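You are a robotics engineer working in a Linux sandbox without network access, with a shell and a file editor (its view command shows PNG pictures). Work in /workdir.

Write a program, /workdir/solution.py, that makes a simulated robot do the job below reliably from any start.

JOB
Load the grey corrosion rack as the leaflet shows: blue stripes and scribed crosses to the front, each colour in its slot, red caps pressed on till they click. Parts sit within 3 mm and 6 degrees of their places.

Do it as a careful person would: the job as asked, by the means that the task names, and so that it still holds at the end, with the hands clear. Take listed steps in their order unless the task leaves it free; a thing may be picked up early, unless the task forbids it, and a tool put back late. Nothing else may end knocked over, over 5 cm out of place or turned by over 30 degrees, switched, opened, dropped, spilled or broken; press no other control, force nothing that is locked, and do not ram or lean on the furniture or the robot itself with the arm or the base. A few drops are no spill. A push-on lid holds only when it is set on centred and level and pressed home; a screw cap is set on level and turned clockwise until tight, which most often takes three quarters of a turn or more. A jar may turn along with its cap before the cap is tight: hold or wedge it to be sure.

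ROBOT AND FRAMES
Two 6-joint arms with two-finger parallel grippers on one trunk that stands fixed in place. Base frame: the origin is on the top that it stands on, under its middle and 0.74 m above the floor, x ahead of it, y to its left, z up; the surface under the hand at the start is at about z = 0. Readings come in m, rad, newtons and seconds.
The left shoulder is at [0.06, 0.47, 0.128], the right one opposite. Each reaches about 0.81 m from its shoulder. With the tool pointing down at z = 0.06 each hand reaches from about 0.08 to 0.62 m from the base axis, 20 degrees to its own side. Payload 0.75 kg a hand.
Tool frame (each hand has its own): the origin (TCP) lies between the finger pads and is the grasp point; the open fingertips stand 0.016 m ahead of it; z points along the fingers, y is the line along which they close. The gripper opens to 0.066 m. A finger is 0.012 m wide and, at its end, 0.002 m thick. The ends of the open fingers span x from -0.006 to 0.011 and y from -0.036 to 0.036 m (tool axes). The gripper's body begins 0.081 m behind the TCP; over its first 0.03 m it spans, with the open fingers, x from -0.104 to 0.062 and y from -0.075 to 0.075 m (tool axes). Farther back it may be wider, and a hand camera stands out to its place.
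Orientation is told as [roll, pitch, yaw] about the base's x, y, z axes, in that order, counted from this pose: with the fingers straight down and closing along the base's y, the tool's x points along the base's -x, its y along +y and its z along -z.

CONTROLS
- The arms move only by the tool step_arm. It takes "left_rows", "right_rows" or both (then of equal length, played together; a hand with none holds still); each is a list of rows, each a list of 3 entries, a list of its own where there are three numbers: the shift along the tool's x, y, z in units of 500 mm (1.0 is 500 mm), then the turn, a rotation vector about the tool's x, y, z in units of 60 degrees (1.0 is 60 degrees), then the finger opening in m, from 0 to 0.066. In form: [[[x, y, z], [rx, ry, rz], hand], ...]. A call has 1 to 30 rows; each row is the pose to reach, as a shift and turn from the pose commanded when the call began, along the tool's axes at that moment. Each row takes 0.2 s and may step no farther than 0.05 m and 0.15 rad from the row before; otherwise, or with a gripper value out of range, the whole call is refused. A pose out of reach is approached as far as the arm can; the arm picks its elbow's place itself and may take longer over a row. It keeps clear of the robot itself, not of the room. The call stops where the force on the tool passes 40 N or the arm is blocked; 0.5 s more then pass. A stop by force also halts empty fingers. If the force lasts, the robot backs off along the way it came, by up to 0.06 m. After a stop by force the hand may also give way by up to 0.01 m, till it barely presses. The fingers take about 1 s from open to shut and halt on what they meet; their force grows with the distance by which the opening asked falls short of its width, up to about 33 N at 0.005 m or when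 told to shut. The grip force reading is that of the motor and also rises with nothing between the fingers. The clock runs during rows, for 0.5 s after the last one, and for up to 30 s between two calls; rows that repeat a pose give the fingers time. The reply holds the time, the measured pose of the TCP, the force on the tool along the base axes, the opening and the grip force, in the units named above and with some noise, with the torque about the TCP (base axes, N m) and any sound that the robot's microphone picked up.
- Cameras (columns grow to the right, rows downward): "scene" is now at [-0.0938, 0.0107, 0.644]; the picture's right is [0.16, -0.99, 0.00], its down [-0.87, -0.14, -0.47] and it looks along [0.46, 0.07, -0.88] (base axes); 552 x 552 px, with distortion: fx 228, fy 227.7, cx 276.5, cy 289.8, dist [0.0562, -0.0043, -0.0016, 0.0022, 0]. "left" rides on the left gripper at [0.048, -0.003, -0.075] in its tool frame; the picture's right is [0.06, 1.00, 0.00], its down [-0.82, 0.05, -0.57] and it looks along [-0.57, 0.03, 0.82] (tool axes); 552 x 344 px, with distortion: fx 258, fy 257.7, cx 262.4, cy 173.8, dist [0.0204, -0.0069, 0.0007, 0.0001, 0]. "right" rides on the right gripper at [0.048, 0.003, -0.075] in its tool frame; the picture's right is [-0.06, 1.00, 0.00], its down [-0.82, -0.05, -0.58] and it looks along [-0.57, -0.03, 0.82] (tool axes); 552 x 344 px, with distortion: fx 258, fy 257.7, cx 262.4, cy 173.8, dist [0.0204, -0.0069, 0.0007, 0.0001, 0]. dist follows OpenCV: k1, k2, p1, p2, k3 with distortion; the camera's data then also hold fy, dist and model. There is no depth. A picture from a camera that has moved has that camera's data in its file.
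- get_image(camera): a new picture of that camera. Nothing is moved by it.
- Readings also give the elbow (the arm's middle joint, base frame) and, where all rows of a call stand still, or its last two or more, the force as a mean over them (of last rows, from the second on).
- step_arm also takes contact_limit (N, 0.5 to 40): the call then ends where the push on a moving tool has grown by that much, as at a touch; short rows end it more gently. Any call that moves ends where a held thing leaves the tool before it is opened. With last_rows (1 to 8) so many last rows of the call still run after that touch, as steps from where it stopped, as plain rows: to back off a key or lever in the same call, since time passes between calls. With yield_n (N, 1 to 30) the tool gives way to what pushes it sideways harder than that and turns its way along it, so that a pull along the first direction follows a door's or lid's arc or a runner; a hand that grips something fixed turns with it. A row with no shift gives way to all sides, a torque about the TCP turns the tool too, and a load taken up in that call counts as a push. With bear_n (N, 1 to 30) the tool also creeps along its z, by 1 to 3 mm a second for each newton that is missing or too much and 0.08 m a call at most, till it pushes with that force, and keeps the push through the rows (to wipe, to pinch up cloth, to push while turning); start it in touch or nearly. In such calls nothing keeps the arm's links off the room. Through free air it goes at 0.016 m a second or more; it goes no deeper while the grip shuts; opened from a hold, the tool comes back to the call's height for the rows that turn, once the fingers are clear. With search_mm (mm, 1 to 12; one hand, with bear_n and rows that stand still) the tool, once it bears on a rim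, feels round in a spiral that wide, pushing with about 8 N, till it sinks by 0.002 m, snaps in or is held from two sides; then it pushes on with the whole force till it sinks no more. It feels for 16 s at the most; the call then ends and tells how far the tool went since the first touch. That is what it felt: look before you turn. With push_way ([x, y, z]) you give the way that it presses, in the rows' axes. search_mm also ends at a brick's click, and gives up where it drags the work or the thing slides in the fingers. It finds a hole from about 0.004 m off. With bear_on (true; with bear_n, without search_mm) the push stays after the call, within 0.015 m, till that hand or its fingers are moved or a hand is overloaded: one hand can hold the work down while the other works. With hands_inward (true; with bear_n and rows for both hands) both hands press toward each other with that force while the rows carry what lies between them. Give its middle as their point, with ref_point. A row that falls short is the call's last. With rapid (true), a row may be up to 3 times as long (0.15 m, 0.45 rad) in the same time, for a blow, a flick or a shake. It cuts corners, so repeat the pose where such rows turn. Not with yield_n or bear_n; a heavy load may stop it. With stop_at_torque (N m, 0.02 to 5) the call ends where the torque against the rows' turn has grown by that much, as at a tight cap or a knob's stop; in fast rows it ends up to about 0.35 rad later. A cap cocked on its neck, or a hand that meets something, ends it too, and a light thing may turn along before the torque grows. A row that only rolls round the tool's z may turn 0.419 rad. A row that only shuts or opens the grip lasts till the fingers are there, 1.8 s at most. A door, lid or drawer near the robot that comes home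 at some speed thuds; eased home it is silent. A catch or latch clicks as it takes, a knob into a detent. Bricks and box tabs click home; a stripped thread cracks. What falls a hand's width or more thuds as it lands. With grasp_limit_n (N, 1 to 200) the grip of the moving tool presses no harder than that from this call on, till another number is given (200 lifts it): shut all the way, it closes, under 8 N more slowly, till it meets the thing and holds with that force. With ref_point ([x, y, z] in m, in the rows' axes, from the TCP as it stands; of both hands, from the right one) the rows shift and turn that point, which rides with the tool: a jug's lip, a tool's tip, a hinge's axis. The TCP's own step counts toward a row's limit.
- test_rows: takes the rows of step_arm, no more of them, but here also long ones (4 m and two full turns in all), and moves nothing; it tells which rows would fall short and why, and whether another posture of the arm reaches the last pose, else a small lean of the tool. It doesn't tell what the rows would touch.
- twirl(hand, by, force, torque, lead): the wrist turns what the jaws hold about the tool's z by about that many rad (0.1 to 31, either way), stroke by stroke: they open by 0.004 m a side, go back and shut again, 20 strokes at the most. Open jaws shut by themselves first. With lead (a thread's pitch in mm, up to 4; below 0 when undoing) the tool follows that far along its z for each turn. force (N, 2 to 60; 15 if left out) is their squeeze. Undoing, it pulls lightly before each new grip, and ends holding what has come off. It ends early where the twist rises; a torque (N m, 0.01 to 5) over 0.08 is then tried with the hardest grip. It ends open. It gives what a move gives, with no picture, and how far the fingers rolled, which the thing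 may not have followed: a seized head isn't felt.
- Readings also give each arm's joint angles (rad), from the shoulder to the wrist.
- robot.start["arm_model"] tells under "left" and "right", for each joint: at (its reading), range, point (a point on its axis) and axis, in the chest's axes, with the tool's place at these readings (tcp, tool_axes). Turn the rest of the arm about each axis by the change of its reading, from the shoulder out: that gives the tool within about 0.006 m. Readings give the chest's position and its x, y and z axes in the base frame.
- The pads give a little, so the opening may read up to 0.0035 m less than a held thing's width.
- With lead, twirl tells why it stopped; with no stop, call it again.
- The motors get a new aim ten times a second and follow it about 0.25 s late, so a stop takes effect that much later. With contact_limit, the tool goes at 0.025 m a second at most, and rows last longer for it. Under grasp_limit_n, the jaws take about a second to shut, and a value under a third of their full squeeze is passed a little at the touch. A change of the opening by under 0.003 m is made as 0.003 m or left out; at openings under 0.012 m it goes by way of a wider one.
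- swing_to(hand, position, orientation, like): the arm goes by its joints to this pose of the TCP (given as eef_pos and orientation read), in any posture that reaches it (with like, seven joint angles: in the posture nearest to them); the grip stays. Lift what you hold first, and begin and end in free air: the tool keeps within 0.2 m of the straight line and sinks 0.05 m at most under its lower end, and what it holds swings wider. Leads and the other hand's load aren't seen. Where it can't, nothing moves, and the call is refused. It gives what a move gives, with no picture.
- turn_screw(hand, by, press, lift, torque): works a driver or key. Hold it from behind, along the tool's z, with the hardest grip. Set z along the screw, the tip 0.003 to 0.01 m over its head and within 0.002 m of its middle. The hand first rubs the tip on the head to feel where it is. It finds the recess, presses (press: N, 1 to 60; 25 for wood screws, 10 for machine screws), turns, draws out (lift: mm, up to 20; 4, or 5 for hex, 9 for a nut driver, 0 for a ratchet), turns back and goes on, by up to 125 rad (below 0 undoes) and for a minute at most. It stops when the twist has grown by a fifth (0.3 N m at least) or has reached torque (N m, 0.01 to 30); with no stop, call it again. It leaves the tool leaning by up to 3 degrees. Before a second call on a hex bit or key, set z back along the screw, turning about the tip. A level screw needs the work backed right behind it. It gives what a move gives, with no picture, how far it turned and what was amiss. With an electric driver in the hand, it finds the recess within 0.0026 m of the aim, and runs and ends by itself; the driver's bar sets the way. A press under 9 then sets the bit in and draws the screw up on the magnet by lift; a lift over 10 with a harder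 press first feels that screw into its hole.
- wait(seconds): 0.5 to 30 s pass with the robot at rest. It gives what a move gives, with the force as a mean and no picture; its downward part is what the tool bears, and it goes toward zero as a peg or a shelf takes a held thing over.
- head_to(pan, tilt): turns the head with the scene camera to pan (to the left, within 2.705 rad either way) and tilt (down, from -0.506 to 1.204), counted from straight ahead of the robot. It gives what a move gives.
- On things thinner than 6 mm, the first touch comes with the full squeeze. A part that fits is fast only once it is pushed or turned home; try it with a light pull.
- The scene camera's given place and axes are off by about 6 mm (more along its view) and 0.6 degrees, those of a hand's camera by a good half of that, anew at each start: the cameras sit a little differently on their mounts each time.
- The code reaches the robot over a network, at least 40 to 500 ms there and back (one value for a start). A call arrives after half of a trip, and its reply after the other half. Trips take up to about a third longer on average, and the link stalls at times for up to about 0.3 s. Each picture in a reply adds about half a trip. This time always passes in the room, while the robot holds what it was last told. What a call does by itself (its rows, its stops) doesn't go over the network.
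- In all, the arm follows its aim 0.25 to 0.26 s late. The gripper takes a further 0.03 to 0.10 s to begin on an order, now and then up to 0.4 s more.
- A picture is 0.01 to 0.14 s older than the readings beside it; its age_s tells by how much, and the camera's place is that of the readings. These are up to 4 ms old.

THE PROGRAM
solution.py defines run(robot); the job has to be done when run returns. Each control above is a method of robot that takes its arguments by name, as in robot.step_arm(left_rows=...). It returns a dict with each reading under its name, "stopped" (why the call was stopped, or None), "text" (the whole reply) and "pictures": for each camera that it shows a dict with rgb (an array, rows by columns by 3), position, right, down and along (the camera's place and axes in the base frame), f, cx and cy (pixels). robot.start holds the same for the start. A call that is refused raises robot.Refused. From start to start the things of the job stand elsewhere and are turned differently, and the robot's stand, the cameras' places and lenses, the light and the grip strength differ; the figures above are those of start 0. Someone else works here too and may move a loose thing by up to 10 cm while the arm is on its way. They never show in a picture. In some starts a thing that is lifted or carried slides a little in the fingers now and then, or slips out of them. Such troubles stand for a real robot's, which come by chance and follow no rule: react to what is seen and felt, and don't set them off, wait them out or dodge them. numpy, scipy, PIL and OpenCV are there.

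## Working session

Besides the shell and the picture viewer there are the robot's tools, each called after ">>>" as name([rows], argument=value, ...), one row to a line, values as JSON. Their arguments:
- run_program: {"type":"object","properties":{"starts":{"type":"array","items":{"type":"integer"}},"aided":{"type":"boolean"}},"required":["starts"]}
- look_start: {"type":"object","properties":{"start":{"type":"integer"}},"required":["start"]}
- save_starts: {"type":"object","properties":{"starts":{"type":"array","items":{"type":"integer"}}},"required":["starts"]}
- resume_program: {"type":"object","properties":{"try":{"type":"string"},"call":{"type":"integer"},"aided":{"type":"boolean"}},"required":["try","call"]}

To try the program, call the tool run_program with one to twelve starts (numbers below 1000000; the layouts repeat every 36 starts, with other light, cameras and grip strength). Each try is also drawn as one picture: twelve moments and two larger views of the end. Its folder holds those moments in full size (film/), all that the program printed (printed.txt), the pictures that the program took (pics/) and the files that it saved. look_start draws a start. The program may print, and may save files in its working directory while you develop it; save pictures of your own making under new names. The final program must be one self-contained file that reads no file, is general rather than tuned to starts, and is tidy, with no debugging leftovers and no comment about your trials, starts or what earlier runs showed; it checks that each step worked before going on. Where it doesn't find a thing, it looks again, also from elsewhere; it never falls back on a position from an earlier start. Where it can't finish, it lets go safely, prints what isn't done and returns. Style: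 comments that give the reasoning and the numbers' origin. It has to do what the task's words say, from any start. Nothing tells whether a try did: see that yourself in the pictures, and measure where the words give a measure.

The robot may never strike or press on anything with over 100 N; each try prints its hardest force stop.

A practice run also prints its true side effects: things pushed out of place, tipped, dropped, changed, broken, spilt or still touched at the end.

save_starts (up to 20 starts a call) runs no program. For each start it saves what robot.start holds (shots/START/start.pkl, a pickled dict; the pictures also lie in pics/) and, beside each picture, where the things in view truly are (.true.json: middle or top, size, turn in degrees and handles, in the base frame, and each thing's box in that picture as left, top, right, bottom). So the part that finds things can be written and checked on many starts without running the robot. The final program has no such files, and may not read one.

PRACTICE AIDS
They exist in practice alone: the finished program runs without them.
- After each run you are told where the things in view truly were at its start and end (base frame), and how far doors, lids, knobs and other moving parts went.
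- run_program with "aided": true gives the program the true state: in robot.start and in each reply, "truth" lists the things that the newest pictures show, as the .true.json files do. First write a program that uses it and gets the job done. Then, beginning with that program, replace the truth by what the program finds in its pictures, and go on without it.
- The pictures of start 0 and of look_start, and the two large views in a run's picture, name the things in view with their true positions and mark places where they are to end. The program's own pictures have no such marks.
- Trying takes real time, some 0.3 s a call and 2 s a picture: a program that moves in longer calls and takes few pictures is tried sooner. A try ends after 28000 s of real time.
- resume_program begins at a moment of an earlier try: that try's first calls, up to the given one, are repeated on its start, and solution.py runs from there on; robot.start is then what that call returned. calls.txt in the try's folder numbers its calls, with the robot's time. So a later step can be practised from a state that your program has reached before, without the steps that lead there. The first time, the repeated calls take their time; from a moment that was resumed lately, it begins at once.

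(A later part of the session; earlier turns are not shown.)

```bash
cd /workdir && cat src/p8_job.py; cat solution.py dev.py tp.py ed.py build.py
```

```text
from p7_bench import *


# ----------------------------------------------------------------------------------------------
# The job
# ----------------------------------------------------------------------------------------------

# The leaflet's steps 7 and 8, from the left as the robot sees it.
REAR_ROW = ("yellow", "green", "black", "red")
FRONT_ROW = ("black", "red", "yellow", "green")
EASY, HARDEST = 7.0, 16.0       # plans that cost more than EASY are compared with going by a relay


def feet(thing):
    """The points of a held thing that have to meet their place, in the tool frame."""
    half = {BAR: PEG_Y, PANEL: 25}.get(thing.kind, 0) * MM
    return apply(thing.local, [(0, half, 0), (0, -half, 0)])


class Job(Bench):
    def occupant(self, seat):
        return next((thing for thing in self.things if thing.seat is seat), None)

    # ---- taking ------------------------------------------------------------------------------

    def pick(self, plan):
        arm, thing, grasp, station = plan.arm, plan.thing, plan.grasp, plan.pick
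        tool = lambda: thing.T @ station.place.local @ inv(grasp.local)
        back = at(z=-APPROACH)
        arm.fingers(grasp.opening)
        self.travel(arm, arm.solve(tool() @ back, station.q))
        view, planned = self.view(arm), tool()
        self.update(view)
        if not self.look_again(view, thing):
            thing.doubt = np.inf
            raise Trouble(f"the {thing} is not where it was")
        moved = difference(planned, tool())
        if np.linalg.norm(moved[:3]) > 6 * MM or np.linalg.norm(moved[3:]) > 15 * DEG:
            raise Trouble(f"the {thing} lies otherwise than it seemed")
        arm.line(tool() @ at(z=-0.03), step=0.02, rest=False)
        arm.settle(tool(), [(0, 0, 0.008)], 1.0 * MM)
        grip = GRIPS[thing.kind]
        arm.fingers(0.0, grasp_limit_n=grip.force)
        if abs(arm.gap / MM - grip.width + 0.7) > 2.5:
            found = arm.gap
            arm.fingers(grasp.opening)
            arm.line(arm.T @ back)
            raise Trouble(f"the fingers closed to {found / MM:.0f} mm on the {thing}")
        # The pads centre the thing between them and turn it flat against them.
        local = inv(arm.T) @ thing.T @ station.place.local
        off = difference(STANDING, local @ inv(grasp.local)) * (1, 0, 1, 0, 1, 0)
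        out = way_out(thing.T, station.place.depth) * (station.place.depth + HOVER)
        thing.put(arm.T @ nudged(STANDING, off) @ grasp.local, arm)
        arm.held, arm.load, arm.release = thing, grip.mass, grasp.opening
        arm.line(shifted(arm.T, out), step=0.008, rest=False)

    def look_again(self, view, thing):
        """Measure a thing just before it is taken."""
        if thing.kind is PANEL and thing.seat:
            if not self.confirm([view], thing.carrier if thing.carrier.kind is STAND else self.rack, 6 * MM):
                return False
            return self.in_seat([view], thing) > FOUND
        if not self.confirm([view], thing, 10 * MM):
            return False
        fit([view], [thing], self.things, at(*thing.middle), spread((3, 3, 0.7), (0.3, 0.3, 5)), (2, 1.5))
        return True

    def in_seat(self, views, thing):
        """Measure how a seated thing stands, within the play that its seat leaves it."""
        shift, turn = {BAR: (0.4, 0.15), PANEL: (1.0, (0.7, 2, 0.7))}.get(thing.kind, (0.4, (1, 1, 0.01)))
        home = thing.T
        return fit(views, [thing], self.things, home @ at(z=thing.seat.home.depth / 2), spread(shift, turn), expected=home)[0]

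    # ---- putting -----------------------------------------------------------------------------

    def stereo(self, arm):
        """Pictures from the working hand and the watching one, both tied to the rack."""
        views = [self.view(arm), self.view(self.other(arm))]
        if not (self.confirm(views, self.rack, 0) or self.confirm(views, self.rack, 0.03)):
            self.rack.doubt = np.inf
            raise Trouble("the rack is not where it was")
        own = views[0].T
        for view in views:
            self.align(view, spread(0.7, 0.15))
        return views, views[0].T @ inv(own)

    def measure_held(self, arm, seat):
        """Find the seat and the held thing anew. The thing may have slid or swung between the pads."""
        views, correction = self.stereo(arm)
        if seat.carrier and seat.carrier.seat:
            self.in_seat(views, seat.carrier)
        thing, frame = arm.held, correction @ arm.T
        expected = frame @ thing.local
        results = []
        for slide, swing in [(0, 0)] + list(product((0, 5, 10, -5), (0, 8, -8, 18, -18)))[1:]:
            thing.T = frame @ pose(rot_y(swing * DEG)) @ inv(frame) @ expected @ at(z=-slide * MM)
            share = fit(views, [thing], self.things, frame, spread((3, 0.5, 3), (0.7, 4, 0.7)), (6, 4, 3, 2, 1.5, 1.5), expected)[0]
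            results.append((share, thing.T))
            if share > FOUND + 0.1:
                break
        share, T = max(results, key=lambda result: result[0])
        thing.T = T if share > FOUND - 0.1 else expected
        return share

    def insert(self, arm, seat, place):
        """Lower the held thing into the seat. Whether it went in shows in how far it sank."""
        thing = arm.held
        def goal(height, aside=(0, 0, 0)):
            T = seat.pose(place.local)
            return shifted(T, way_out(T, place.depth) * height + aside) @ inv(thing.local)
        def height():
            T = seat.pose(place.local)
            return (thing.T[:3, 3] - T[:3, 3]) @ way_out(T, place.depth)
        tolerance = {FUNNEL: 1.2, CAP: 0.5}.get(thing.kind, 0.7) * MM
        probe = min(place.depth, 9 * MM)
        asides = [(0, 0), (0, 0), (1, 0), (-1, 0), (0, 1), (0, -1)]
        for aside in np.c_[asides, np.zeros(len(asides))] * 1.5 * MM:
            self.measure_held(arm, seat)
            middle = feet(thing).mean(0)
            arm.settle(goal(place.depth + 3 * MM, aside), feet(thing), tolerance)
            arm.line(goal(place.depth - probe - 1 * MM, aside), 3 * MM, middle)
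            if height() < place.depth - 0.55 * probe + 1 * MM:
                if place.depth > probe + 1 * MM:
                    arm.line(goal(0, aside), 5 * MM, middle)
                if height() < 3 * MM:
                    self.measure_held(arm, seat)
                    off = difference(seat.pose(place.local), thing.T)
                    if np.hypot(*off[:2]) < 2.5 * MM and off[2] < 3.5 * MM and np.hypot(*off[3:5]) < 5 * DEG:
                        return
            T = seat.pose(place.local)
            arm.line(shifted(arm.T, way_out(T, place.depth) * (place.depth + 8 * MM - height())), 5 * MM)
        raise Trouble(f"the {thing} does not go into its seat")

    def let_go(self, arm, seat):
        thing = arm.held
        arm.relax()
        arm.fingers(arm.release)
        arm.held, arm.load = None, 0.0
        thing.put(seat.pose(), seat.carrier, seat)
        thing.doubt = 0.5 * MM
        arm.line(arm.T @ at(z=-APPROACH), rest=False)

    def watch(self, arm, point, busy):
        """The other hand looks on from the side, which the working hand's camera cannot do."""
        points = point + np.array(list(product((-0.012, 0.012), (-0.012, 0.012), (0.012, 0.03))))
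        other = self.other(arm)
        if self.face(other, points, (0.27, 0.33), 35, busy=busy, stay=2.0):
            return True
        self.park(other)
        return False

    def carry_out(self, plan):
        arm, thing, seat, place = plan.arm, plan.thing, plan.seat, plan.put.place
        T = seat.pose(place.local)
        mouth = T[:3, 3] + way_out(T, place.depth) * place.depth
        busy = [q for station in (plan.pick, plan.put) if station for q in ladder(arm, station.q)[::-3]]
        watching = self.watch(arm, mouth, busy + [plan.put.q])
        if plan.pick:
            self.pick(plan)
        T = seat.pose(place.local)
        hover = shifted(T, way_out(T, place.depth) * (place.depth + HOVER)) @ inv(thing.local)
        self.travel(arm, arm.solve(hover, plan.put.q))
        if not watching:
            self.watch(arm, mouth, [plan.put.q])
        arm.clicked = False
        self.insert(arm, seat, place)
        self.let_go(arm, seat)
        thing.clicked = arm.clicked
        self.verify(arm, thing)

    def verify(self, arm, thing):
        views, _ = self.stereo(arm)
        home = thing.seat.pose()
        share = fit(views, [thing], self.things, home @ at(z=thing.seat.home.depth), spread(3, (4, 4, 0.01 if thing.kind.turned else 2)), expected=home)[0]
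        off = difference(home @ at(*thing.shape.middle), thing.T @ at(*thing.shape.middle))
        if share < FOUND - 0.1:
            thing.doubt, thing.seat = np.inf, None
            raise Trouble(f"the {thing} is not in its seat")
        if np.linalg.norm(off[:3]) > 2.5 * MM or np.linalg.norm(off[3:]) > 4.5 * DEG:
            print("OFF", thing, off)

    # ---- pressing a cap home -----------------------------------------------------------------

    def press(self, cap):
        """Push on the cap with the shut fingertips till it clicks. The hand slants along its own
        arm's plane, since the wrist gives way sideways far more than in that plane."""
        top = lambda: apply(cap.T, (0, 0, 21 * MM))
        options = []
        for arm, tilt in product(self.arms, range(0, 60, 5)):
            R = tool_pose(top(), heading(top() - shoulder(arm.hand)), tilt * DEG)[:3, :3]
            tip = np.array([PAD_MIDDLE_X + min(tilt, 5) * MM, 0, FINGERTIP_Z])
            options += [(strain(q) + (tilt / 20) ** 2, arm, R, tip, q)
                        for q in arm.solutions(pose(R, top() + UP * HOVER - R @ tip))]
        if not options:
            raise Trouble("no hand reaches the cap")
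        _, arm, R, tip, q = min(options, key=lambda option: option[0])
        self.watch(arm, top() - UP * 0.03, ladder(arm, q)[::-3] + [q])
        self.travel(arm, q)
        views, _ = self.stereo(arm)
        self.in_seat(views, cap.carrier)
        arm.fingers(0.0, grasp_limit_n=200)
        arm.settle(pose(R, top() + UP * 3 * MM - R @ tip), [tip], 1.0 * MM)
        arm.line(pose(R, top() - UP * 2 * MM - R @ tip), 3 * MM, tip)
        # The springs of the joints give the force: their aims lead by torque over stiffness.
        touch, spot, arm.clicked = arm.q, apply(arm.T, tip), False
        J = jacobian(arm.hand, touch)
        J[:3] += np.cross(J[3:].T, R @ tip).T
        rest, drift, last = touch - arm.lag(touch)[0], np.zeros(6), arm.aim
        for force in (10, 16, 22, 27, 32):
            aim = rest + J[:3].T @ (-force * UP) / STIFFNESS - drift
            arm.send(list(np.linspace(last, aim, 4)[1:]))
            if arm.clicked:
                break
            drift += np.linalg.lstsq(J, np.r_[(apply(arm.T, tip) - spot) * (1, 1, 0), vector_of(arm.T[:3, :3] @ R.T)], rcond=None)[0]
            last = aim
        arm.send(list(np.linspace(arm.aim, rest, 4)[1:]))
        arm.line(shifted(arm.T, UP * HOVER), rest=False)
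        cap.clicked = arm.clicked
        if not cap.clicked:
            raise Trouble("the cap did not click")

    # ---- deciding ----------------------------------------------------------------------------

    def relays(self, thing, later):
        """Places where the thing can wait for another grasp or the other hand."""
        seats = [seat for seat in later if not self.occupant(seat)]
        if thing.kind in (CAP, TUBE):
            seats += [Seat(thing.kind, self.rack, at(x * MM, y * MM, RACK_TOP * MM), 0)
                      for x, y in product((-40,), (0, 60, -60))]
        return seats

    def choose(self, seat, later):
        """The next move towards filling the seat."""
        free = [t for t in self.all(seat.kind) if t.seat is None or t.seat in later + self.sources
                or not t.seat.home.depth]
        for thing in free:
            base = thing.carrier if thing.kind is PANEL and thing.carrier is self.stand else thing
            if base.doubt > 2 * MM and not self.inspect(base):
                raise Trouble(f"the {base} is not to be found")
        free = [t for t in free if t.colour == seat.colour]
        free = [t for t in free if isinstance(t.carrier, Arm)] or free
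        best, limit = None, HARDEST
        for thing in free:
            best = plan_move(self.arms, thing, seat, self.obstacles(), limit) or best
            limit = best.cost if best else limit
        if limit > EASY:
            for thing, relay in [(t, r) for t in free for r in self.relays(t, later)]:
                second = plan_move(self.arms, thing, seat, self.obstacles(), limit - 3, relay)
                first = second and plan_move(self.arms, thing, relay, self.obstacles(), limit - 3 - second.cost)
                if first:
                    best, limit = first, first.cost + second.cost + 3
        if not best:
            raise Trouble(f"no hand can bring a {seat.kind.name} to its seat")
        return best

    def fill(self, seats, supply):
        """Fill the seats, beginning with the farthest from the supply so that the near ones can
        serve as relays."""
        seats = sorted(seats, key=lambda seat: -np.linalg.norm(seat.pose()[:2, 3] - supply.middle[:2]))
        for k, seat in enumerate(seats):
            for _ in range(4):
                thing = self.occupant(seat)
                if thing and thing.colour == seat.colour:
                    break
                self.carry_out(self.choose(seat, seats[k + 1:]))
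        return [self.occupant(seat) for seat in seats]

    def load_rods(self):
        self.rods = self.fill([socket(ROD, self.rack, xy, RACK_TOP, 48.7) for xy in ROD_SEATS], self.tray)

    def load_caps(self):
        for cap in self.fill([cap_seat(rod) for rod in self.rods], self.tray):
            if not cap.clicked:
                self.press(cap)

    def load_tubes(self):
        self.tubes = self.fill([socket(TUBE, self.rack, xy, RACK_TOP, 50.8) for xy in TUBE_SEATS], self.tray)

    def load_funnels(self):
        self.fill([funnel_seat(tube) for tube in self.tubes], self.tray)

    def load_bars(self):
        self.bars = [self.fill([socket(BAR, self.rack, (x, 0), RACK_TOP, 51.8)], self.stand)[0]
                     for x in (REAR_BAR_X, FRONT_BAR_X)]

    def load_panels(self):
        for bar, row in zip(self.bars, (REAR_ROW, FRONT_ROW)):
            self.fill([slot(bar, y, colour) for y, colour in zip(SLOT_Y, row)], self.stand)
import sys; sys.path[:0]=['/workdir']
import dev
STEPS={0:'rods caps',1:'tubes funnels',2:'bars panels',3:'bars rods'}
def script(C,robot):
    j=C.Job(robot); j.survey()
    for s in STEPS[dev.start_no()].split(): getattr(j,'load_'+s)()
def run(robot): dev.main(robot,script)
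"""Development harness: call log, trace, overlays, checkpoints, replay."""
import sys,os,pickle,time,traceback,glob,io
os.environ.setdefault('OMP_NUM_THREADS','1'); os.environ.setdefault('OPENBLAS_NUM_THREADS','1')
import numpy as np, cv2
cv2.setNumThreads(1)
np.set_printoptions(precision=1,suppress=True,linewidth=190)
def load_core(path):
    import types
    m=types.ModuleType('core'); sys.modules['core']=m; exec(compile(open(path).read(),path,'exec'),m.__dict__); return m
def pack(r):
    r=dict(r); r['pictures']={k:{**p,'rgb':cv2.imencode('.png',p['rgb'],[cv2.IMWRITE_PNG_COMPRESSION,1])[1]} for k,p in (r.get('pictures') or {}).items()}; return r
def unpack(r):
    r=dict(r); r['pictures']={k:{**p,'rgb':cv2.imdecode(p['rgb'],1)} for k,p in r['pictures'].items()}; return r
def read_log(d):
    f=open(d+'/log.pkl','rb'); L=[]
    while 1:
        try: L.append(pickle.load(f))
        except Exception: return L
class Logged:
    def __init__(s,robot):
        s.r=robot; s.start=robot.start; s.Refused=robot.Refused; s.f=open('log.pkl','wb'); s.n=0; s.clock=0; s.real={}
        pickle.dump(('start',{},pack(robot.start)),s.f)
    def __getattr__(s,name):
        def call(**k):
            t=time.time(); s.n+=1
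            try: r=getattr(s.r,name)(**k)
            except s.Refused as e: pickle.dump((name,k,str(e)),s.f); s.f.flush(); T('REFUSED',name,str(e)[:200]); raise
            a=s.real.setdefault(name,[0,0,0]); a[0]+=1; a[1]+=time.time()-t; a[2]+=r.get('clock',s.clock)-s.clock; s.clock=r.get('clock',s.clock)
            pickle.dump((name,k,pack(r)),s.f); s.f.flush()
            if r.get('stopped') or r.get('heard'): T('  !!',name,r.get('stopped'),r.get('heard'))
            return r
        return call
class End(BaseException): pass
class Replay:
    class Refused(Exception): pass
    def __init__(s,d,n=0): s.L=read_log(d); s.n=n; s.start=unpack(s.L[0][2]); s.clock=0; s.real={}
    def __getattr__(s,name):
        def call(**k):
            s.n+=1
            if s.n>=len(s.L) or s.L[s.n][0]!=name or s.L[s.n][1].get('camera')!=k.get('camera'): raise End(f'{s.n} wanted {name} {k.get("camera")}')
            r=s.L[s.n][2]
            if isinstance(r,str): raise s.Refused(r)
            s.clock=r.get('clock',s.clock); return unpack(r)
        return call
G={'out':sys.stdout,'robot':None,'views':[],'ov':'ov'}
def T(*a):
    r=G['robot']; print(f'{r.n if r else 0:4d} {r.clock if r else 0:4.0f}',*a,file=G['out'],flush=True)
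def kinds(C): return {k.name+str(i):k for i,k in enumerate([C.RACK,C.TRAY,C.STAND,C.LEAFLET,C.BAR,C.ROD,C.CAP,C.TUBE,C.FUNNEL,C.PANEL,C.MOUNTS])}
def save(C,obj,path,robot):
    ids={id(k):n for n,k in kinds(C).items()}; ids.update({id(k.shape):'s'+n for n,k in kinds(C).items()}); ids[id(robot)]='robot'
    class P(pickle.Pickler):
        def persistent_id(s,o): return ids.get(id(o))
    with open(path,'wb') as f: P(f).dump(obj)
def load(C,path,robot=None):
    K=kinds(C); K.update({'s'+n:k.shape for n,k in list(K.items())}); K['robot']=robot
    class U(pickle.Unpickler):
        def persistent_load(s,i): return K[i]
    return U(open(path,'rb')).load()
def draw(v,things,s=2,rot=None,only=None):
    im=cv2.resize(v.rgb[...,::-1].clip(0,255).astype(np.uint8),None,fx=s,fy=s,interpolation=cv2.INTER_CUBIC)
    for t in (only or things):
        for u in np.round((v.edges_of(t,things)[1]+.5)*s-.5).astype(int): im[u[1]:u[1]+1+(s>2),u[0]:u[0]+1+(s>2)]=(0,255,0)
    return np.ascontiguousarray(im[::-1,::-1]) if (v.height<400 if rot is None else rot) else im
def mmdeg(x): return np.r_[x[:3]*1e3,x[3:]*57.3]
def instrument(C,robot,ck=True,fits=True):
    G['robot']=robot; os.makedirs(G['ov'],exist_ok=True)
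    fit0=C.fit
    def fit(views,group,others,frame,*a,**k):
        T0=group[0].T; r=fit0(views,group,others,frame,*a,**k)
        if fits and not G.get('quiet'): T(f'      fit {group[0]} {len(views)}v {r[0]:.2f}',mmdeg(C.difference(frame,group[0].T@C.inv(T0)@frame)))
        return r
    C.fit=fit
    def wrap(cls,name,pre=None,post=None):
        if not hasattr(cls,name): return
        f=getattr(cls,name)
        def g(*a,**k):
            if pre: pre(*a,**k)
            t=time.process_time()
            try: r=f(*a,**k)
            except Exception as e:
                if post: post(e,time.process_time()-t,*a,**k)
                raise
            if post: post(r,time.process_time()-t,*a,**k)
            return r
        setattr(cls,name,g)
    def q0(*a,**k): G['quiet']=1
    def q1(r,t,v,th,*a,**k): G['quiet']=0; T(f'      recognise {th} {r:.2f}',th.T[:3,3]*1e3,th.T[:3,2])
    wrap(C,'recognise',q0,q1)
    def flush(job,tag):
        for n,v in G['views']:
            im=draw(v,job.things); cv2.putText(im,f'{n} {tag}',(4,22),0,.8,(0,255,255),2); cv2.imwrite(f'{G["ov"]}/{n:04d}.jpg',im,[1,88])
        G['views'].clear()
    G['flush']=flush
    def seen(r,t,job,*a,**k):
        if not isinstance(r,Exception): G['views'].append((robot.n,r))
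    wrap(C.Bench,'view',None,seen)
    def quiet(name):
        def post(r,t,job,*a,**k):
            T(f'   {name}',*[x for x in a if isinstance(x,C.Thing)],'->',f'{r:.2f}' if isinstance(r,float) else r,f'cpu {t:.1f}'); flush(job,name)
        return post
    for n in ('look_again','measure_held','verify','inspect','find_parts','find_rack','relocate','review'): wrap(C.Job,n,None,quiet(n))
    def adj(r,t,job,*a):
        T('   adjust rms',np.sqrt((r**2).mean(1)),'rack',job.rack.T[:2,3]*1e3,f'{C.yaw_of(job.rack.T)*57.3:.1f} cpu {t:.1f}')
        for arm in job.arms: T('      ',arm.errors*1e3)
    wrap(C.Bench,'adjust',None,adj)
    def trav(job,arm,*a,**k):
        if job.floor and len(G['views'])and G['views'][-1][1].mount is not None:
            keep=[x for x in G['views'] if x[1].mount is None]; G['views'][:]=[x for x in G['views'] if x[1].mount is not None]; flush(job,'cal'); G['views'][:]=keep
    wrap(C.Bench,'travel',trav)
    def chk(job,*a,**k):
        if ck:
            for arm in job.arms: arm.reply={k:v for k,v in arm.reply.items() if k!='pictures'}
            save(C,(job,a),f'ck{robot.n:04d}.pkl',robot)
    def co(job,p): chk(job,p); T('MOVE',describe(C,p))
    wrap(C.Job,'carry_out',co); wrap(C.Job,'press',lambda j,c:(chk(j,c),T('PRESS')),quiet('press'))
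    wrap(C.Job,'choose',None,lambda r,t,*a:T(f'   choose cpu {t:.1f}',r if isinstance(r,Exception) else ''))
    wrap(C.Job,'survey',None,lambda r,t,job:(chk(job),flush(job,'survey'),T(f'survey cpu {t:.1f}',mmdeg(job.scene_error))))
    def ln(r,t,arm,X,step=0,point=(0,0,0),**k): T('        line',(C.apply(arm.T,point)-C.apply(X,point))*1e3,f'{np.linalg.norm(C.difference(arm.T,X)[3:])*1e3:.0f}mrad gap {arm.gap*1e3:.1f}','' if k.get('rest',1) else '~')
    wrap(C.Arm,'line',None,ln)
    wrap(C.Arm,'fingers',None,lambda r,t,arm,o,**k:T(f'        fingers {o*1e3:.0f} -> {arm.gap*1e3:.1f}'))
def describe(C,p):
    g=p.grasp.local; e=p.put.place.local
    return f'{p.arm.hand} {p.thing} {(p.thing.T[:3,3]*1e3).round()} -> {(p.seat.pose()[:3,3]*1e3).round()} cost {p.cost:.1f} (g{p.grasp.cost:.1f} pick {p.pick.cost if p.pick else 0:.1f} put {p.put.cost:.1f}) slant {np.degrees(np.arccos(np.clip(-g[2,2],-1,1))):.0f} cam {"low" if g[0,2]<0 else "high"} open {p.grasp.opening*1e3:.0f} depth {p.put.place.depth*1e3:.0f} q {p.pick.q if p.pick else 0} {p.put.q}'
def main(robot,script):
    C=load_core('core.py' if os.path.exists('core.py') else '/workdir/core.py'); r=Logged(robot); G['out']=open('trace.txt','w'); instrument(C,r); t=time.time()
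    out=sys.stdout
    def pr(*a,**k): T('PRINT',*a); print(*a,file=out)
    C.print=pr
    try: script(C,r)
    except Exception: T(traceback.format_exc()); print(traceback.format_exc()[-600:])
    T(f'done real {time.time()-t:.0f} cpu {time.process_time():.0f}',{k:np.round(v).tolist() for k,v in r.real.items()})
def start_no(): return int(os.getcwd().split('start')[-1])
"""Offline planning test on saved start pictures with an ideal arm (no close looks)."""
from dev import *
C=load_core('core.py')
class Fake:
    n=0;clock=0
    class Refused(Exception): pass
    def __init__(s,k):
        s.start=pickle.load(open(f'shots/{k}/start.pkl','rb')); s.pic=s.start; s.swings=0; s.rows=0
        if os.path.exists(f'runs/008_start{k}/scene.pkl'): s.pic=pickle.load(open(f'runs/008_start{k}/scene.pkl','rb'))
    def get_image(s,camera): return s.pic
def ideal(arm,q): arm.q=q; arm.T=arm.true_pose(q); arm.aim=q
def swing(arm,q): arm.robot.swings+=1; ideal(arm,q)
def follow(arm,p,**k): arm.robot.rows+=len(p); ideal(arm,p[-1])
C.Arm.anchor=swing; C.Arm.follow=follow
def fingers(arm,o,**k): arm.gap=o if o else (C.GRIPS[G['k']].width-.7)*1e-3
C.Arm.fingers=fingers; C.Arm.relax=lambda a:None
J=C.Job; J.look_again=lambda *a:True; J.update=lambda *a:None; J.measure_held=lambda *a:1.; J.verify=lambda *a:None; J.press=lambda *a:None
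co=J.carry_out
def carry(j,p):
    G['k']=p.thing.kind; G['log'].append(f'{p.thing.kind.name[:3]}{p.arm.hand[0].upper()}{p.cost:.0f}')
    if V: print(describe(C,p))
    co(j,p)
J.carry_out=carry
tr=J.travel
def travel(j,arm,goal):
    try: tr(j,arm,goal)
    except C.Trouble:
        if V:
            room=j.room(arm)
            for q0 in (arm.q,goal):
                L=C.ladder(arm,q0); print('  NOWAY',q0,arm.true_pose(q0)[:3,3]*1e3,[(round(arm.true_pose(q)[2,3]*1e3),round(room.spare(arm,q,arm.gap,.03,arm.held)*1e3)) for q in L])
        raise
J.travel=travel
V='-v' in sys.argv; ims=[]
for k in [int(a) for a in sys.argv[1:] if a[0]!='-']:
    r=Fake(k); j=C.Job(r); t=time.process_time(); G['log']=[]
    if r.pic is not r.start: j.park()
    v=j.view(); j.find_rack(v); sc=j.find_parts(v); j.floor=0; j.view=lambda *a:None
    ims.append(draw(v,j.things)[250:750,100:1050])
    for t_ in j.things: t_.doubt=.001 if t_.kind is not C.LEAFLET else .008
    for p,c in zip(j.all(C.PANEL),'black black yellow yellow red red green green'.split()): p.colour=c
    for b in j.all(C.BAR): C.read_stripe(v,b,j.things)
    j.park(); t1=time.process_time()
    for st in ('rods','caps','tubes','funnels','bars','panels'):
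        try: getattr(j,'load_'+st)()
        except Exception as e:
            G['log'].append(f'[{st}: {e!r}]')
            if V: traceback.print_exc()
            for a in j.arms:
                if a.held: j.things.remove(a.held); a.held=None
    print(k,f'min score {min(sc):.1f}',*G['log'],f'cpu {t1-t:.0f}+{time.process_time()-t1:.0f} swings {r.swings} rows {r.rows}',flush=True)
if '-p' in sys.argv:
    from mont import mont; mont(ims,'v/a.png',4,.45)
import glob
def P(f): return glob.glob(f'/workdir/src/p{f}_*.py')[0] if isinstance(f,int) else f
def sub(f,a,b):
    f=P(f); s=open(f).read(); assert s.count(a)==1,(f,a,s.count(a)); open(f,'w').write(s.replace(a,b))
def between(f,a,b,new):
    f=P(f); s=open(f).read(); assert s.count(a)==1,(f,a,s.count(a)); i=s.index(a); j=s.index(b,i) if b else len(s); open(f,'w').write(s[:i]+new+s[j:])
import glob,re,sys
out=''
for f in sorted(glob.glob('/workdir/src/p*.py')):
    s=re.sub(r'^from p\d\w+ import \*\n+','',open(f).read()); out+=s.rstrip('\n')+'\n\n\n'
open(sys.argv[1] if sys.argv[1:] else '/workdir/core.py','w').write(out.rstrip('\n')+'\n')
```

```bash
cd /workdir && python build.py && ls runs | tail -5 && ls v | head -80
```

```text
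014_start0
015_start0
015_start1
015_start2
015_start3
L.pkl
L2.pkl
L3.pkl
L4.pkl
L5.pkl
a.png
a0.pkl
b.png
c.png
d.png
d7.pkl
d8.pkl
m0.png
m1.png
ov
s12.png
tp.txt
```

>>> run_program(starts=[0,1,2,3])

```text
start 0: the program ran to its end; ended at 172 s after 76 calls; force stops 0; side effects: ss rod2 is still touched; picture: runs/016_start0/film.png
truly, at the start (base frame, m): slotted bar middle [0.429, 0.463, 0.011], turned -95.0 degrees; slotted bar middle [0.513, 0.424, 0.011], turned -92.0 degrees; scribed panel middle [0.277, 0.519, 0.051], turned -68.0 degrees; scribed panel middle [0.218, 0.496, 0.051], turned -68.0 degrees; scribed panel middle [0.322, 0.408, 0.051], turned -68.0 degrees; scribed panel middle [0.262, 0.384, 0.051], turned -68.0 degrees; scribed panel middle [0.344, 0.352, 0.051], turned -68.0 degrees; scribed panel middle [0.284, 0.328, 0.051], turned -68.0 degrees; scribed panel middle [0.299, 0.464, 0.051], turned -68.0 degrees; scribed panel middle [0.24, 0.44, 0.051], turned -68.0 degrees; rod sample middle [0.163, -0.244, 0.057], turned -95.0 degrees; measuring tube middle [0.328, -0.185, 0.06], turned -95.0 degrees; fog funnel middle [0.218, -0.155, 0.046], turned 176.0 degrees; rod sample middle [0.159, -0.294, 0.057], turned -95.0 degrees; measuring tube middle [0.32, -0.28, 0.06], turned -95.0 degrees; fog funnel middle [0.475, -0.324, 0.036], turned -47.0 degrees
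truly, at the end (base frame, m): slotted bar middle [0.429, 0.463, 0.011], turned -95.0 degrees; slotted bar middle [0.513, 0.424, 0.011], turned -92.0 degrees; scribed panel middle [0.277, 0.519, 0.051], turned -68.0 degrees; scribed panel middle [0.218, 0.496, 0.051], turned -68.0 degrees; scribed panel middle [0.322, 0.408, 0.051], turned -68.0 degrees; scribed panel middle [0.262, 0.384, 0.051], turned -68.0 degrees; scribed panel middle [0.344, 0.352, 0.051], turned -68.0 degrees; scribed panel middle [0.284, 0.328, 0.051], turned -68.0 degrees; scribed panel middle [0.299, 0.464, 0.051], turned -68.0 degrees; scribed panel middle [0.24, 0.44, 0.051], turned -68.0 degrees; rod sample middle [0.163, -0.244, 0.057], turned -95.0 degrees; measuring tube middle [0.328, -0.185, 0.06], turned -95.0 degrees; fog funnel middle [0.218, -0.155, 0.046], turned 176.0 degrees; rod sample middle [0.43, 0.129, 0.071], turned -166.0 degrees; measuring tube middle [0.32, -0.28, 0.06], turned -95.0 degrees; fog funnel middle [0.475, -0.324, 0.036], turned -47.0 degrees
^^^^^^^
  File "/workdir/core.py", line 1776, in carry_out
    self.insert(arm, seat, place)
    ~~~~~~~~~~~^^^^^^^^^^^^^^^^^^
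  File "/workdir/core.py", line 1736, in insert
    self.measure_held(arm, seat)
    ~~~~~~~~~~~~~~~~~^^^^^^^^^^^
  File "/workdir/dev.py", line 79, in g
    try: r=f(*a,**k)
           ~^^^^^^^^
  File "/workdir/core.py", line 1699, in measure_held
    views, correction = self.stereo(arm)
                        ~~~~~~~~~~~^^^^^
  File "/workdir/core.py", line 1691, in stereo
    raise Trouble("the rack is not where it was")
core.Trouble: the rack is not where it was

start 1: the program ran to its end; ended at 141 s after 76 calls; force stops 0; side effects: ss tube1 is still touched; picture: runs/016_start1/film.png
truly, at the start (base frame, m): slotted bar middle [0.333, 0.36, 0.011], turned -113.0 degrees; slotted bar middle [0.476, 0.316, 0.011], turned -85.0 degrees; scribed panel middle [0.209, 0.295, 0.051], turned -92.0 degrees; scribed panel middle [0.145, 0.297, 0.051], turned -92.0 degrees; scribed panel middle [0.204, 0.175, 0.051], turned -92.0 degrees; scribed panel middle [0.14, 0.177, 0.051], turned -92.0 degrees; scribed panel middle [0.202, 0.115, 0.051], turned -92.0 degrees; scribed panel middle [0.138, 0.118, 0.051], turned -92.0 degrees; scribed panel middle [0.207, 0.235, 0.051], turned -92.0 degrees; scribed panel middle [0.143, 0.237, 0.051], turned -92.0 degrees; rod sample middle [0.23, -0.349, 0.057], turned -76.0 degrees; measuring tube middle [0.367, -0.239, 0.06], turned -76.0 degrees; fog funnel middle [0.519, -0.457, 0.036], turned -146.0 degrees; rod sample middle [0.243, -0.398, 0.057], turned -76.0 degrees; measuring tube middle [0.391, -0.332, 0.06], turned -76.0 degrees; fog funnel middle [0.488, -0.325, 0.036], turned 0.0 degrees
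truly, at the end (base frame, m): slotted bar middle [0.333, 0.36, 0.011], turned -113.0 degrees; slotted bar middle [0.476, 0.316, 0.011], turned -85.0 degrees; scribed panel middle [0.209, 0.295, 0.051], turned -92.0 degrees; scribed panel middle [0.145, 0.297, 0.051], turned -92.0 degrees; scribed panel middle [0.204, 0.175, 0.051], turned -92.0 degrees; scribed panel middle [0.14, 0.177, 0.051], turned -92.0 degrees; scribed panel middle [0.202, 0.115, 0.051], turned -92.0 degrees; scribed panel middle [0.138, 0.118, 0.051], turned -92.0 degrees; scribed panel middle [0.207, 0.235, 0.051], turned -92.0 degrees; scribed panel middle [0.143, 0.237, 0.051], turned -92.0 degrees; rod sample middle [0.23, -0.349, 0.057], turned -76.0 degrees; measuring tube middle [0.43, 0.107, 0.074], turned 45.0 degrees; fog funnel middle [0.519, -0.457, 0.036], turned -146.0 degrees; rod sample middle [0.242, -0.398, 0.057], turned -76.0 degrees; measuring tube middle [0.391, -0.332, 0.06], turned -76.0 degrees; fog funnel middle [0.488, -0.325, 0.036], turned 0.0 degrees
^^^^^^^
  File "/workdir/core.py", line 1776, in carry_out
    self.insert(arm, seat, place)
    ~~~~~~~~~~~^^^^^^^^^^^^^^^^^^
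  File "/workdir/core.py", line 1736, in insert
    self.measure_held(arm, seat)
    ~~~~~~~~~~~~~~~~~^^^^^^^^^^^
  File "/workdir/dev.py", line 79, in g
    try: r=f(*a,**k)
           ~^^^^^^^^
  File "/workdir/core.py", line 1699, in measure_held
    views, correction = self.stereo(arm)
                        ~~~~~~~~~~~^^^^^
  File "/workdir/core.py", line 1691, in stereo
    raise Trouble("the rack is not where it was")
core.Trouble: the rack is not where it was

start 2: the program ran to its end; ended at 128 s after 57 calls; force stops 0; side effects: none; picture: runs/016_start2/film.png
truly, at the start (base frame, m): slotted bar middle [0.379, 0.317, 0.011], turned -94.0 degrees; slotted bar middle [0.45, 0.267, 0.011], turned -85.0 degrees; scribed panel middle [0.283, 0.391, 0.051], turned -100.0 degrees; scribed panel middle [0.219, 0.401, 0.051], turned -100.0 degrees; scribed panel middle [0.262, 0.272, 0.051], turned -100.0 degrees; scribed panel middle [0.199, 0.283, 0.051], turned -100.0 degrees; scribed panel middle [0.252, 0.213, 0.051], turned -100.0 degrees; scribed panel middle [0.189, 0.224, 0.051], turned -100.0 degrees; scribed panel middle [0.272, 0.331, 0.051], turned -100.0 degrees; scribed panel middle [0.209, 0.342, 0.051], turned -100.0 degrees; rod sample middle [0.207, -0.365, 0.057], turned -88.0 degrees; measuring tube middle [0.364, -0.286, 0.06], turned -88.0 degrees; fog funnel middle [0.563, -0.315, 0.036], turned 74.0 degrees; rod sample middle [0.209, -0.415, 0.057], turned -88.0 degrees; measuring tube middle [0.367, -0.382, 0.06], turned -88.0 degrees; fog funnel middle [0.283, -0.539, 0.036], turned 76.0 degrees
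truly, at the end (base frame, m): slotted bar middle [0.379, 0.317, 0.011], turned -94.0 degrees; slotted bar middle [0.45, 0.267, 0.011], turned -85.0 degrees; scribed panel middle [0.283, 0.391, 0.051], turned -100.0 degrees; scribed panel middle [0.219, 0.401, 0.051], turned -100.0 degrees; scribed panel middle [0.262, 0.272, 0.051], turned -100.0 degrees; scribed panel middle [0.199, 0.283, 0.051], turned -100.0 degrees; scribed panel middle [0.252, 0.213, 0.051], turned -100.0 degrees; scribed panel middle [0.189, 0.224, 0.051], turned -100.0 degrees; scribed panel middle [0.272, 0.331, 0.051], turned -100.0 degrees; scribed panel middle [0.209, 0.342, 0.051], turned -100.0 degrees; rod sample middle [0.207, -0.365, 0.057], turned -88.0 degrees; measuring tube middle [0.364, -0.286, 0.06], turned -88.0 degrees; fog funnel middle [0.563, -0.315, 0.036], turned 74.0 degrees; rod sample middle [0.209, -0.415, 0.057], turned -88.0 degrees; measuring tube middle [0.367, -0.382, 0.06], turned -88.0 degrees; fog funnel middle [0.283, -0.539, 0.036], turned 76.0 degrees
 "/workdir/core.py", line 1893, in load_bars
    self.bars = [self.fill([socket(BAR, self.rack, (x, 0), RACK_TOP, 51.8)], self.stand)[0]
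                 ~~~~~~~~~^^^^^^^^^^^^^^^^^^^^^^^^^^^^^^^^^^^^^^^^^^^^^^^^^^^^^^^^^^^^^^
  File "/workdir/core.py", line 1875, in fill
    self.carry_out(self.choose(seat, seats[k + 1:]))
                   ~~~~~~~~~~~^^^^^^^^^^^^^^^^^^^^^
  File "/workdir/dev.py", line 79, in g
    try: r=f(*a,**k)
           ~^^^^^^^^
  File "/workdir/core.py", line 1849, in choose
    raise Trouble(f"the {base} is not to be found")
core.Trouble: the bar is not to be found

start 3: the program ran to its end; ended at 120 s after 57 calls; force stops 0; side effects: none; picture: runs/016_start3/film.png
truly, at the start (base frame, m): slotted bar middle [0.411, 0.228, 0.011], turned -87.0 degrees; slotted bar middle [0.507, 0.187, 0.011], turned -87.0 degrees; scribed panel middle [0.248, 0.299, 0.051], turned -69.0 degrees; scribed panel middle [0.188, 0.276, 0.051], turned -69.0 degrees; scribed panel middle [0.291, 0.187, 0.051], turned -69.0 degrees; scribed panel middle [0.231, 0.164, 0.051], turned -69.0 degrees; scribed panel middle [0.312, 0.131, 0.051], turned -69.0 degrees; scribed panel middle [0.253, 0.108, 0.051], turned -69.0 degrees; scribed panel middle [0.269, 0.243, 0.051], turned -69.0 degrees; scribed panel middle [0.209, 0.22, 0.051], turned -69.0 degrees; rod sample middle [0.337, -0.408, 0.057], turned -92.0 degrees; measuring tube middle [0.5, -0.342, 0.06], turned -92.0 degrees; fog funnel middle [0.204, -0.376, 0.036], turned -63.0 degrees; rod sample middle [0.335, -0.458, 0.057], turned -92.0 degrees; measuring tube middle [0.496, -0.438, 0.06], turned -92.0 degrees; fog funnel middle [0.259, -0.582, 0.036], turned -12.0 degrees
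truly, at the end (base frame, m): slotted bar middle [0.411, 0.228, 0.011], turned -87.0 degrees; slotted bar middle [0.507, 0.187, 0.011], turned -87.0 degrees; scribed panel middle [0.248, 0.299, 0.051], turned -69.0 degrees; scribed panel middle [0.188, 0.276, 0.051], turned -69.0 degrees; scribed panel middle [0.291, 0.187, 0.051], turned -69.0 degrees; scribed panel middle [0.231, 0.164, 0.051], turned -69.0 degrees; scribed panel middle [0.312, 0.131, 0.051], turned -69.0 degrees; scribed panel middle [0.253, 0.108, 0.051], turned -69.0 degrees; scribed panel middle [0.269, 0.243, 0.051], turned -69.0 degrees; scribed panel middle [0.209, 0.22, 0.051], turned -69.0 degrees; rod sample middle [0.337, -0.408, 0.057], turned -92.0 degrees; measuring tube middle [0.5, -0.342, 0.06], turned -92.0 degrees; fog funnel middle [0.204, -0.376, 0.036], turned -63.0 degrees; rod sample middle [0.335, -0.458, 0.057], turned -92.0 degrees; measuring tube middle [0.496, -0.438, 0.06], turned -92.0 degrees; fog funnel middle [0.259, -0.582, 0.036], turned -12.0 degrees
 "/workdir/core.py", line 1893, in load_bars
    self.bars = [self.fill([socket(BAR, self.rack, (x, 0), RACK_TOP, 51.8)], self.stand)[0]
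                 ~~~~~~~~~^^^^^^^^^^^^^^^^^^^^^^^^^^^^^^^^^^^^^^^^^^^^^^^^^^^^^^^^^^^^^^
  File "/workdir/core.py", line 1875, in fill
    self.carry_out(self.choose(seat, seats[k + 1:]))
                   ~~~~~~~~~~~^^^^^^^^^^^^^^^^^^^^^
  File "/workdir/dev.py", line 79, in g
    try: r=f(*a,**k)
           ~^^^^^^^^
  File "/workdir/core.py", line 1849, in choose
    raise Trouble(f"the {base} is not to be found")
core.Trouble: the bar is not to be found
```

```bash
cd /workdir && cut -c1-210 runs/016_start0/trace.txt | grep -v '^ *File\|^    [a-z~^]' | tail -n 90; ls runs/016_start0/ov
```

```text
  28   55        [0. 0. 0. 0. 0. 0. 0. 0. 0. 0. 0. 0. 0. 0. 0. 0. 0. 0. 0. 0. 0.]
  28   55       fit rack 1v 0.85 [-0.6  0.4  0.1  0.1  0.3 -0.8]
  28   55       fit rack 1v 0.84 [ 1.  -0.5  0.2  0.2  0.2 -1. ]
  28   55       fit rack 1v 0.89 [ 0.7  0.8 -0.6  0.3  0.3 -0.6]
  28   55       fit rack 1v 0.82 [-0.9 -1.3 -0.4  0.1  0.3  0.8]
  28   55    adjust rms [1.1 0.5 0.4 0.6 0.8 0.5 0.5] rack [353.6  94.9] -0.1 cpu 0.2
  28   55        [ 16.4  -2.    7.5 -50.6  28.5 -22.5   0.    0.3  -1.3  -4.7  -2.4  -0.   -1.9   0.8  -3.5   3.4   3.1   1.2   0.    0.    0.6]
  28   55        [0. 0. 0. 0. 0. 0. 0. 0. 0. 0. 0. 0. 0. 0. 0. 0. 0. 0. 0. 0. 0.]
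  50  107       fit rack 1v 0.89 [-4.7  7.8 -9.2 -1.9 -2.2 -1.7]
  50  107    adjust rms [1.1 0.5 0.4 0.6 0.8 0.6 0.5 0.1] rack [354.1  95.5] -0.0 cpu 0.2
  50  107        [ 17.8  -2.3   7.6 -50.6  28.5 -22.4   0.    0.4  -1.3  -4.6  -2.5  -0.   -1.9   0.8  -3.5   3.4   3.1   1.2   0.    0.1   0.6]
  50  107        [ -9.3  -1.4   7.9  48.7  21.8 -19.8   0.   -0.    0.2  -3.7   0.4   0.    1.3  -0.2  -0.7  -2.8  -0.9  -1.9   0.   -0.1  -0.1]
  50  107       fit rack 1v 0.87 [ 1.   3.8 -3.3 -0.4  0.2  1. ]
  50  107       fit rack 1v 0.89 [ 1.9  1.7 -2.9 -1.   0.5 -0.7]
  50  107    adjust rms [1.1 0.6 0.4 0.6 0.8 0.6 0.5 0.5 0.5 0.2] rack [353.4  95.6] -0.1 cpu 0.3
  50  107        [ 16.3  -3.    7.8 -50.6  28.5 -22.1   0.    0.4  -1.2  -4.5  -2.7  -0.   -1.9   0.8  -3.6   3.4   3.1   1.2   0.    0.5   0.5]
  50  107        [-10.5  -4.4   3.9  37.6  27.   -9.1   0.    0.1  -0.2  -2.3  -3.5   0.    1.5  -0.6   2.4  -9.7  -3.6  -3.4   0.   -0.5  -0.3]
  50  107       fit rack 1v 0.84 [ 0.1  0.1  1.8 -0.1 -0.2 -1.1]
  50  107       fit rack 1v 0.82 [ 1.  -0.2  0.3  0.1  0.2  1.1]
  50  107       fit rack 1v 0.91 [-0.8 -0.6  1.   0.1 -0.1  1. ]
  50  107       fit rack 1v 0.88 [-0.3 -0.8  0.9  0.   0.1  0.9]
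  50  107    adjust rms [1.1 0.6 0.4 0.6 0.8 0.6 0.5 0.7 0.5 0.5 0.7 0.5 0.4 0.4] rack [353.9  96.1] -0.1 cpu 0.4
  50  107        [ 17.6  -3.1   7.9 -50.6  28.5 -22.1   0.    0.4  -1.2  -4.5  -2.7  -0.   -1.9   0.8  -3.6   3.4   3.1   1.2   0.    0.6   0.5]
  50  107        [-9.5 -3.3  3.5 37.4 27.9 -9.8  0.   0.1 -0.5 -3.  -4.1 -0.1  0.3 -0.8  1.8 -9.3 -3.8 -3.3  0.  -0.6 -0.9]
  51  115       fit rack 1v 0.82 [ -9.8  15.1 -11.6   0.9   0.7   0.3]
  51  115       fit leaflet 1v 0.50 [ 3.1  4.7 -0.   0.   0.  -2.1]
  51  115       recognise tray 0.00 [816.1 -35.4  -0. ] [0. 0. 1.]
  51  115       recognise tray 0.90 [ 236.9 -222.8   -0.1] [ 0. -0.  1.]
  51  115       recognise tray 0.17 [ 683.6 -616.     0. ] [-0. -0.  1.]
  51  115       recognise stand 1.10 [276.8 424.4  -0. ] [0. 0. 1.]
  51  115       recognise stand 0.36 [ 166.  -233.9    0. ] [ 0. -0.  1.]
  51  115       recognise stand 0.19 [ 453. -302.    0.] [-0.  0.  1.]
  51  115       recognise bar 1.29 [424.7 463.8   0. ] [-0. -0.  1.]
  51  115       recognise bar 1.30 [424.7 463.8   0. ] [-0. -0.  1.]
  51  115       recognise bar 1.30 [424.7 463.8   0. ] [-0. -0.  1.]
  51  115       recognise funnel 1.94 [ 212.  -152.9   10. ] [-0. -0.  1.]
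  51  115       recognise funnel 1.81 [ 467.3 -321.5   -0. ] [ 0. -0.  1.]
  51  115       recognise funnel 1.81 [ 467.3 -321.5   -0. ] [ 0. -0.  1.]
  51  115       recognise cap 1.36 [ 160.9 -191.2   10. ] [-0.  0.  1.]
  51  115       recognise cap 1.37 [ 164.6 -143.5   10. ] [-0.  0.  1.]
  51  115       recognise cap 1.36 [ 160.9 -191.2   10. ] [-0.  0.  1.]
  51  115    find_parts -> [np.float64(0.8960336665997559), np.float64(1.099580782254537), np.float64(1.2960844709448618), np.float64(1.2960844709448618), np.float64(1.9390106642806288), np.float64(1.8121326933
  51  115 survey cpu 11.5 [ 1.   8.5 -3.1 -0.9 -0.2  0.6]
  53  124       fit rod 1v 0.82 [-0.   0.6 -0.   0.   0.   0. ]
  53  124       fit tray 1v 0.66 [ 0.7 -0.7 -0.  -0.   0.   0.2]
  53  124       fit tube 1v 0.82 [ 0.9  0.5  0.  -0.  -0.  -0. ]
  53  124       fit funnel 1v 0.77 [-0.8 -0.7  0.   0.  -0.   0. ]
  53  124       recognise cap 1.53 [ 166.2 -144.6   10. ] [-0. -0.  1.]
  53  124       fit cap 1v 0.82 [ 0.  0. -0.  0. -0.  0.]
  53  124       recognise cap 1.36 [ 162.2 -192.4   10. ] [-0. -0.  1.]
  53  124       fit cap 1v 0.69 [ 0.  0. -0.  0. -0.  0.]
  53  124    inspect rod -> True cpu 0.7
  55  127       fit rod 1v 0.82 [-0.7 -1.1 -0.   0.  -0.  -0. ]
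  55  127       fit tube 1v 0.87 [ 0.5  0.3  0.  -0.  -0.  -0. ]
  55  127    inspect rod -> True cpu 0.2
  55  127    choose cpu 1.3 
  55  127 MOVE right rod [ 154. -293.   10.] -> [424. 131.  23.] cost 1.8 (g1.3 pick 0.4 put 0.2) slant 45 cam low open 30 depth 26 q [ 0.4 -0.2  2.6  0.7  1.2 -2.4] [ 1.   0.9  0.9 -0.   0.6 -0. ]
  57  134         fingers 30 -> 30.0
  59  138       fit rod 1v 0.73 [-0.2 -0.1  0.  -0.   0.   0.1]
  59  138       fit rod 1v 0.75 [ 0.2 -0.3  0.1 -0.1  0.1  0. ]
  59  138    look_again rod -> True cpu 0.0
  60  140         line [-0.5 -1.  -0.7] 9mrad gap 30.0 ~
  61  142         line [-0.8 -0.2 -0.1] 4mrad gap 30.0 
  62  145         fingers 0 -> 11.5
  63  147         line [-0.6 -0.7 -1.2] 7mrad gap 11.5 ~
  67  154       fit rack 2v 0.87 [-0.3  0.6  0.   0.  -0.1  0. ]
  67  154       fit rack 1v 0.83 [ 0.3  0.  -0.1  0.   0.1  0. ]
  67  154       fit rack 1v 0.90 [ 0.   0.  -0.1 -0.  -0.   0.1]
  67  154       fit rod 2v 0.71 [-0.6 -0.2  0.8 -0.1  1.2  0.1]
  67  154    measure_held -> 0.71 cpu 0.2
  68  158         line [-1.   0.8 -0.9] 5mrad gap 11.5 
  69  160         line [-1.1 -0.1 -2.8] 6mrad gap 11.5 
  70  162         line [-0.7  1.5 -1. ] 6mrad gap 11.5 
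  71  163         line [-0.1 -0.7 -2.4] 6mrad gap 11.5 
  72  165         line [-0.1 -0.4 -1.9] 4mrad gap 11.5 
  73  168         line [0.3 0.3 0.2] 2mrad gap 11.5 
  74  171         line [-0.1 -0.7 -0.4] 5mrad gap 11.5 
  76  171       fit rack 2v 0.79 [-0.1 -0.1 -0.   0.  -0.   0. ]
  76  171       fit rack 2v 0.79 [-0.1 -0.1 -0.   0.  -0.   0. ]
  76  171    measure_held -> the rack is not where it was cpu 0.4
  76  171 Traceback (most recent call last):
         ~~~~~~^^^^^
                                            ~~~~~~~~~~~~~~~~~~~~^^
                ~~~~~~~~~^^^^^^^^^^^^^^^^^^^^^^^^^^^^^^^^^^^^^^^^^^^^^^^^^^^^^^^^^^^^^^^^^^^^^^^^^^^^^
           ~^^^^^^^^
           ~^^^^^^^^
                        ~~~~~~~~~~~^^^^^
core.Trouble: the rack is not where it was

  76  171 done real 188 cpu 15 {'swing_to': [3.0, 4.0, 4.0], 'step_arm': [49.0, 137.0, 164.0], 'head_to': [1.0, 1.0, 2.0], 'wait': [1.0, 1.0, 2.0], 'get_image': [22.0, 29.0, 0.0]}
0007.jpg
0010.jpg
0013.jpg
0016.jpg
0019.jpg
0022.jpg
0025.jpg
0028.jpg
0032.jpg
0035.jpg
0038.jpg
0041.jpg
0044.jpg
0047.jpg
0050.jpg
0053.jpg
0055.jpg
0059.jpg
0066.jpg
0067.jpg
0075.jpg
0076.jpg
```

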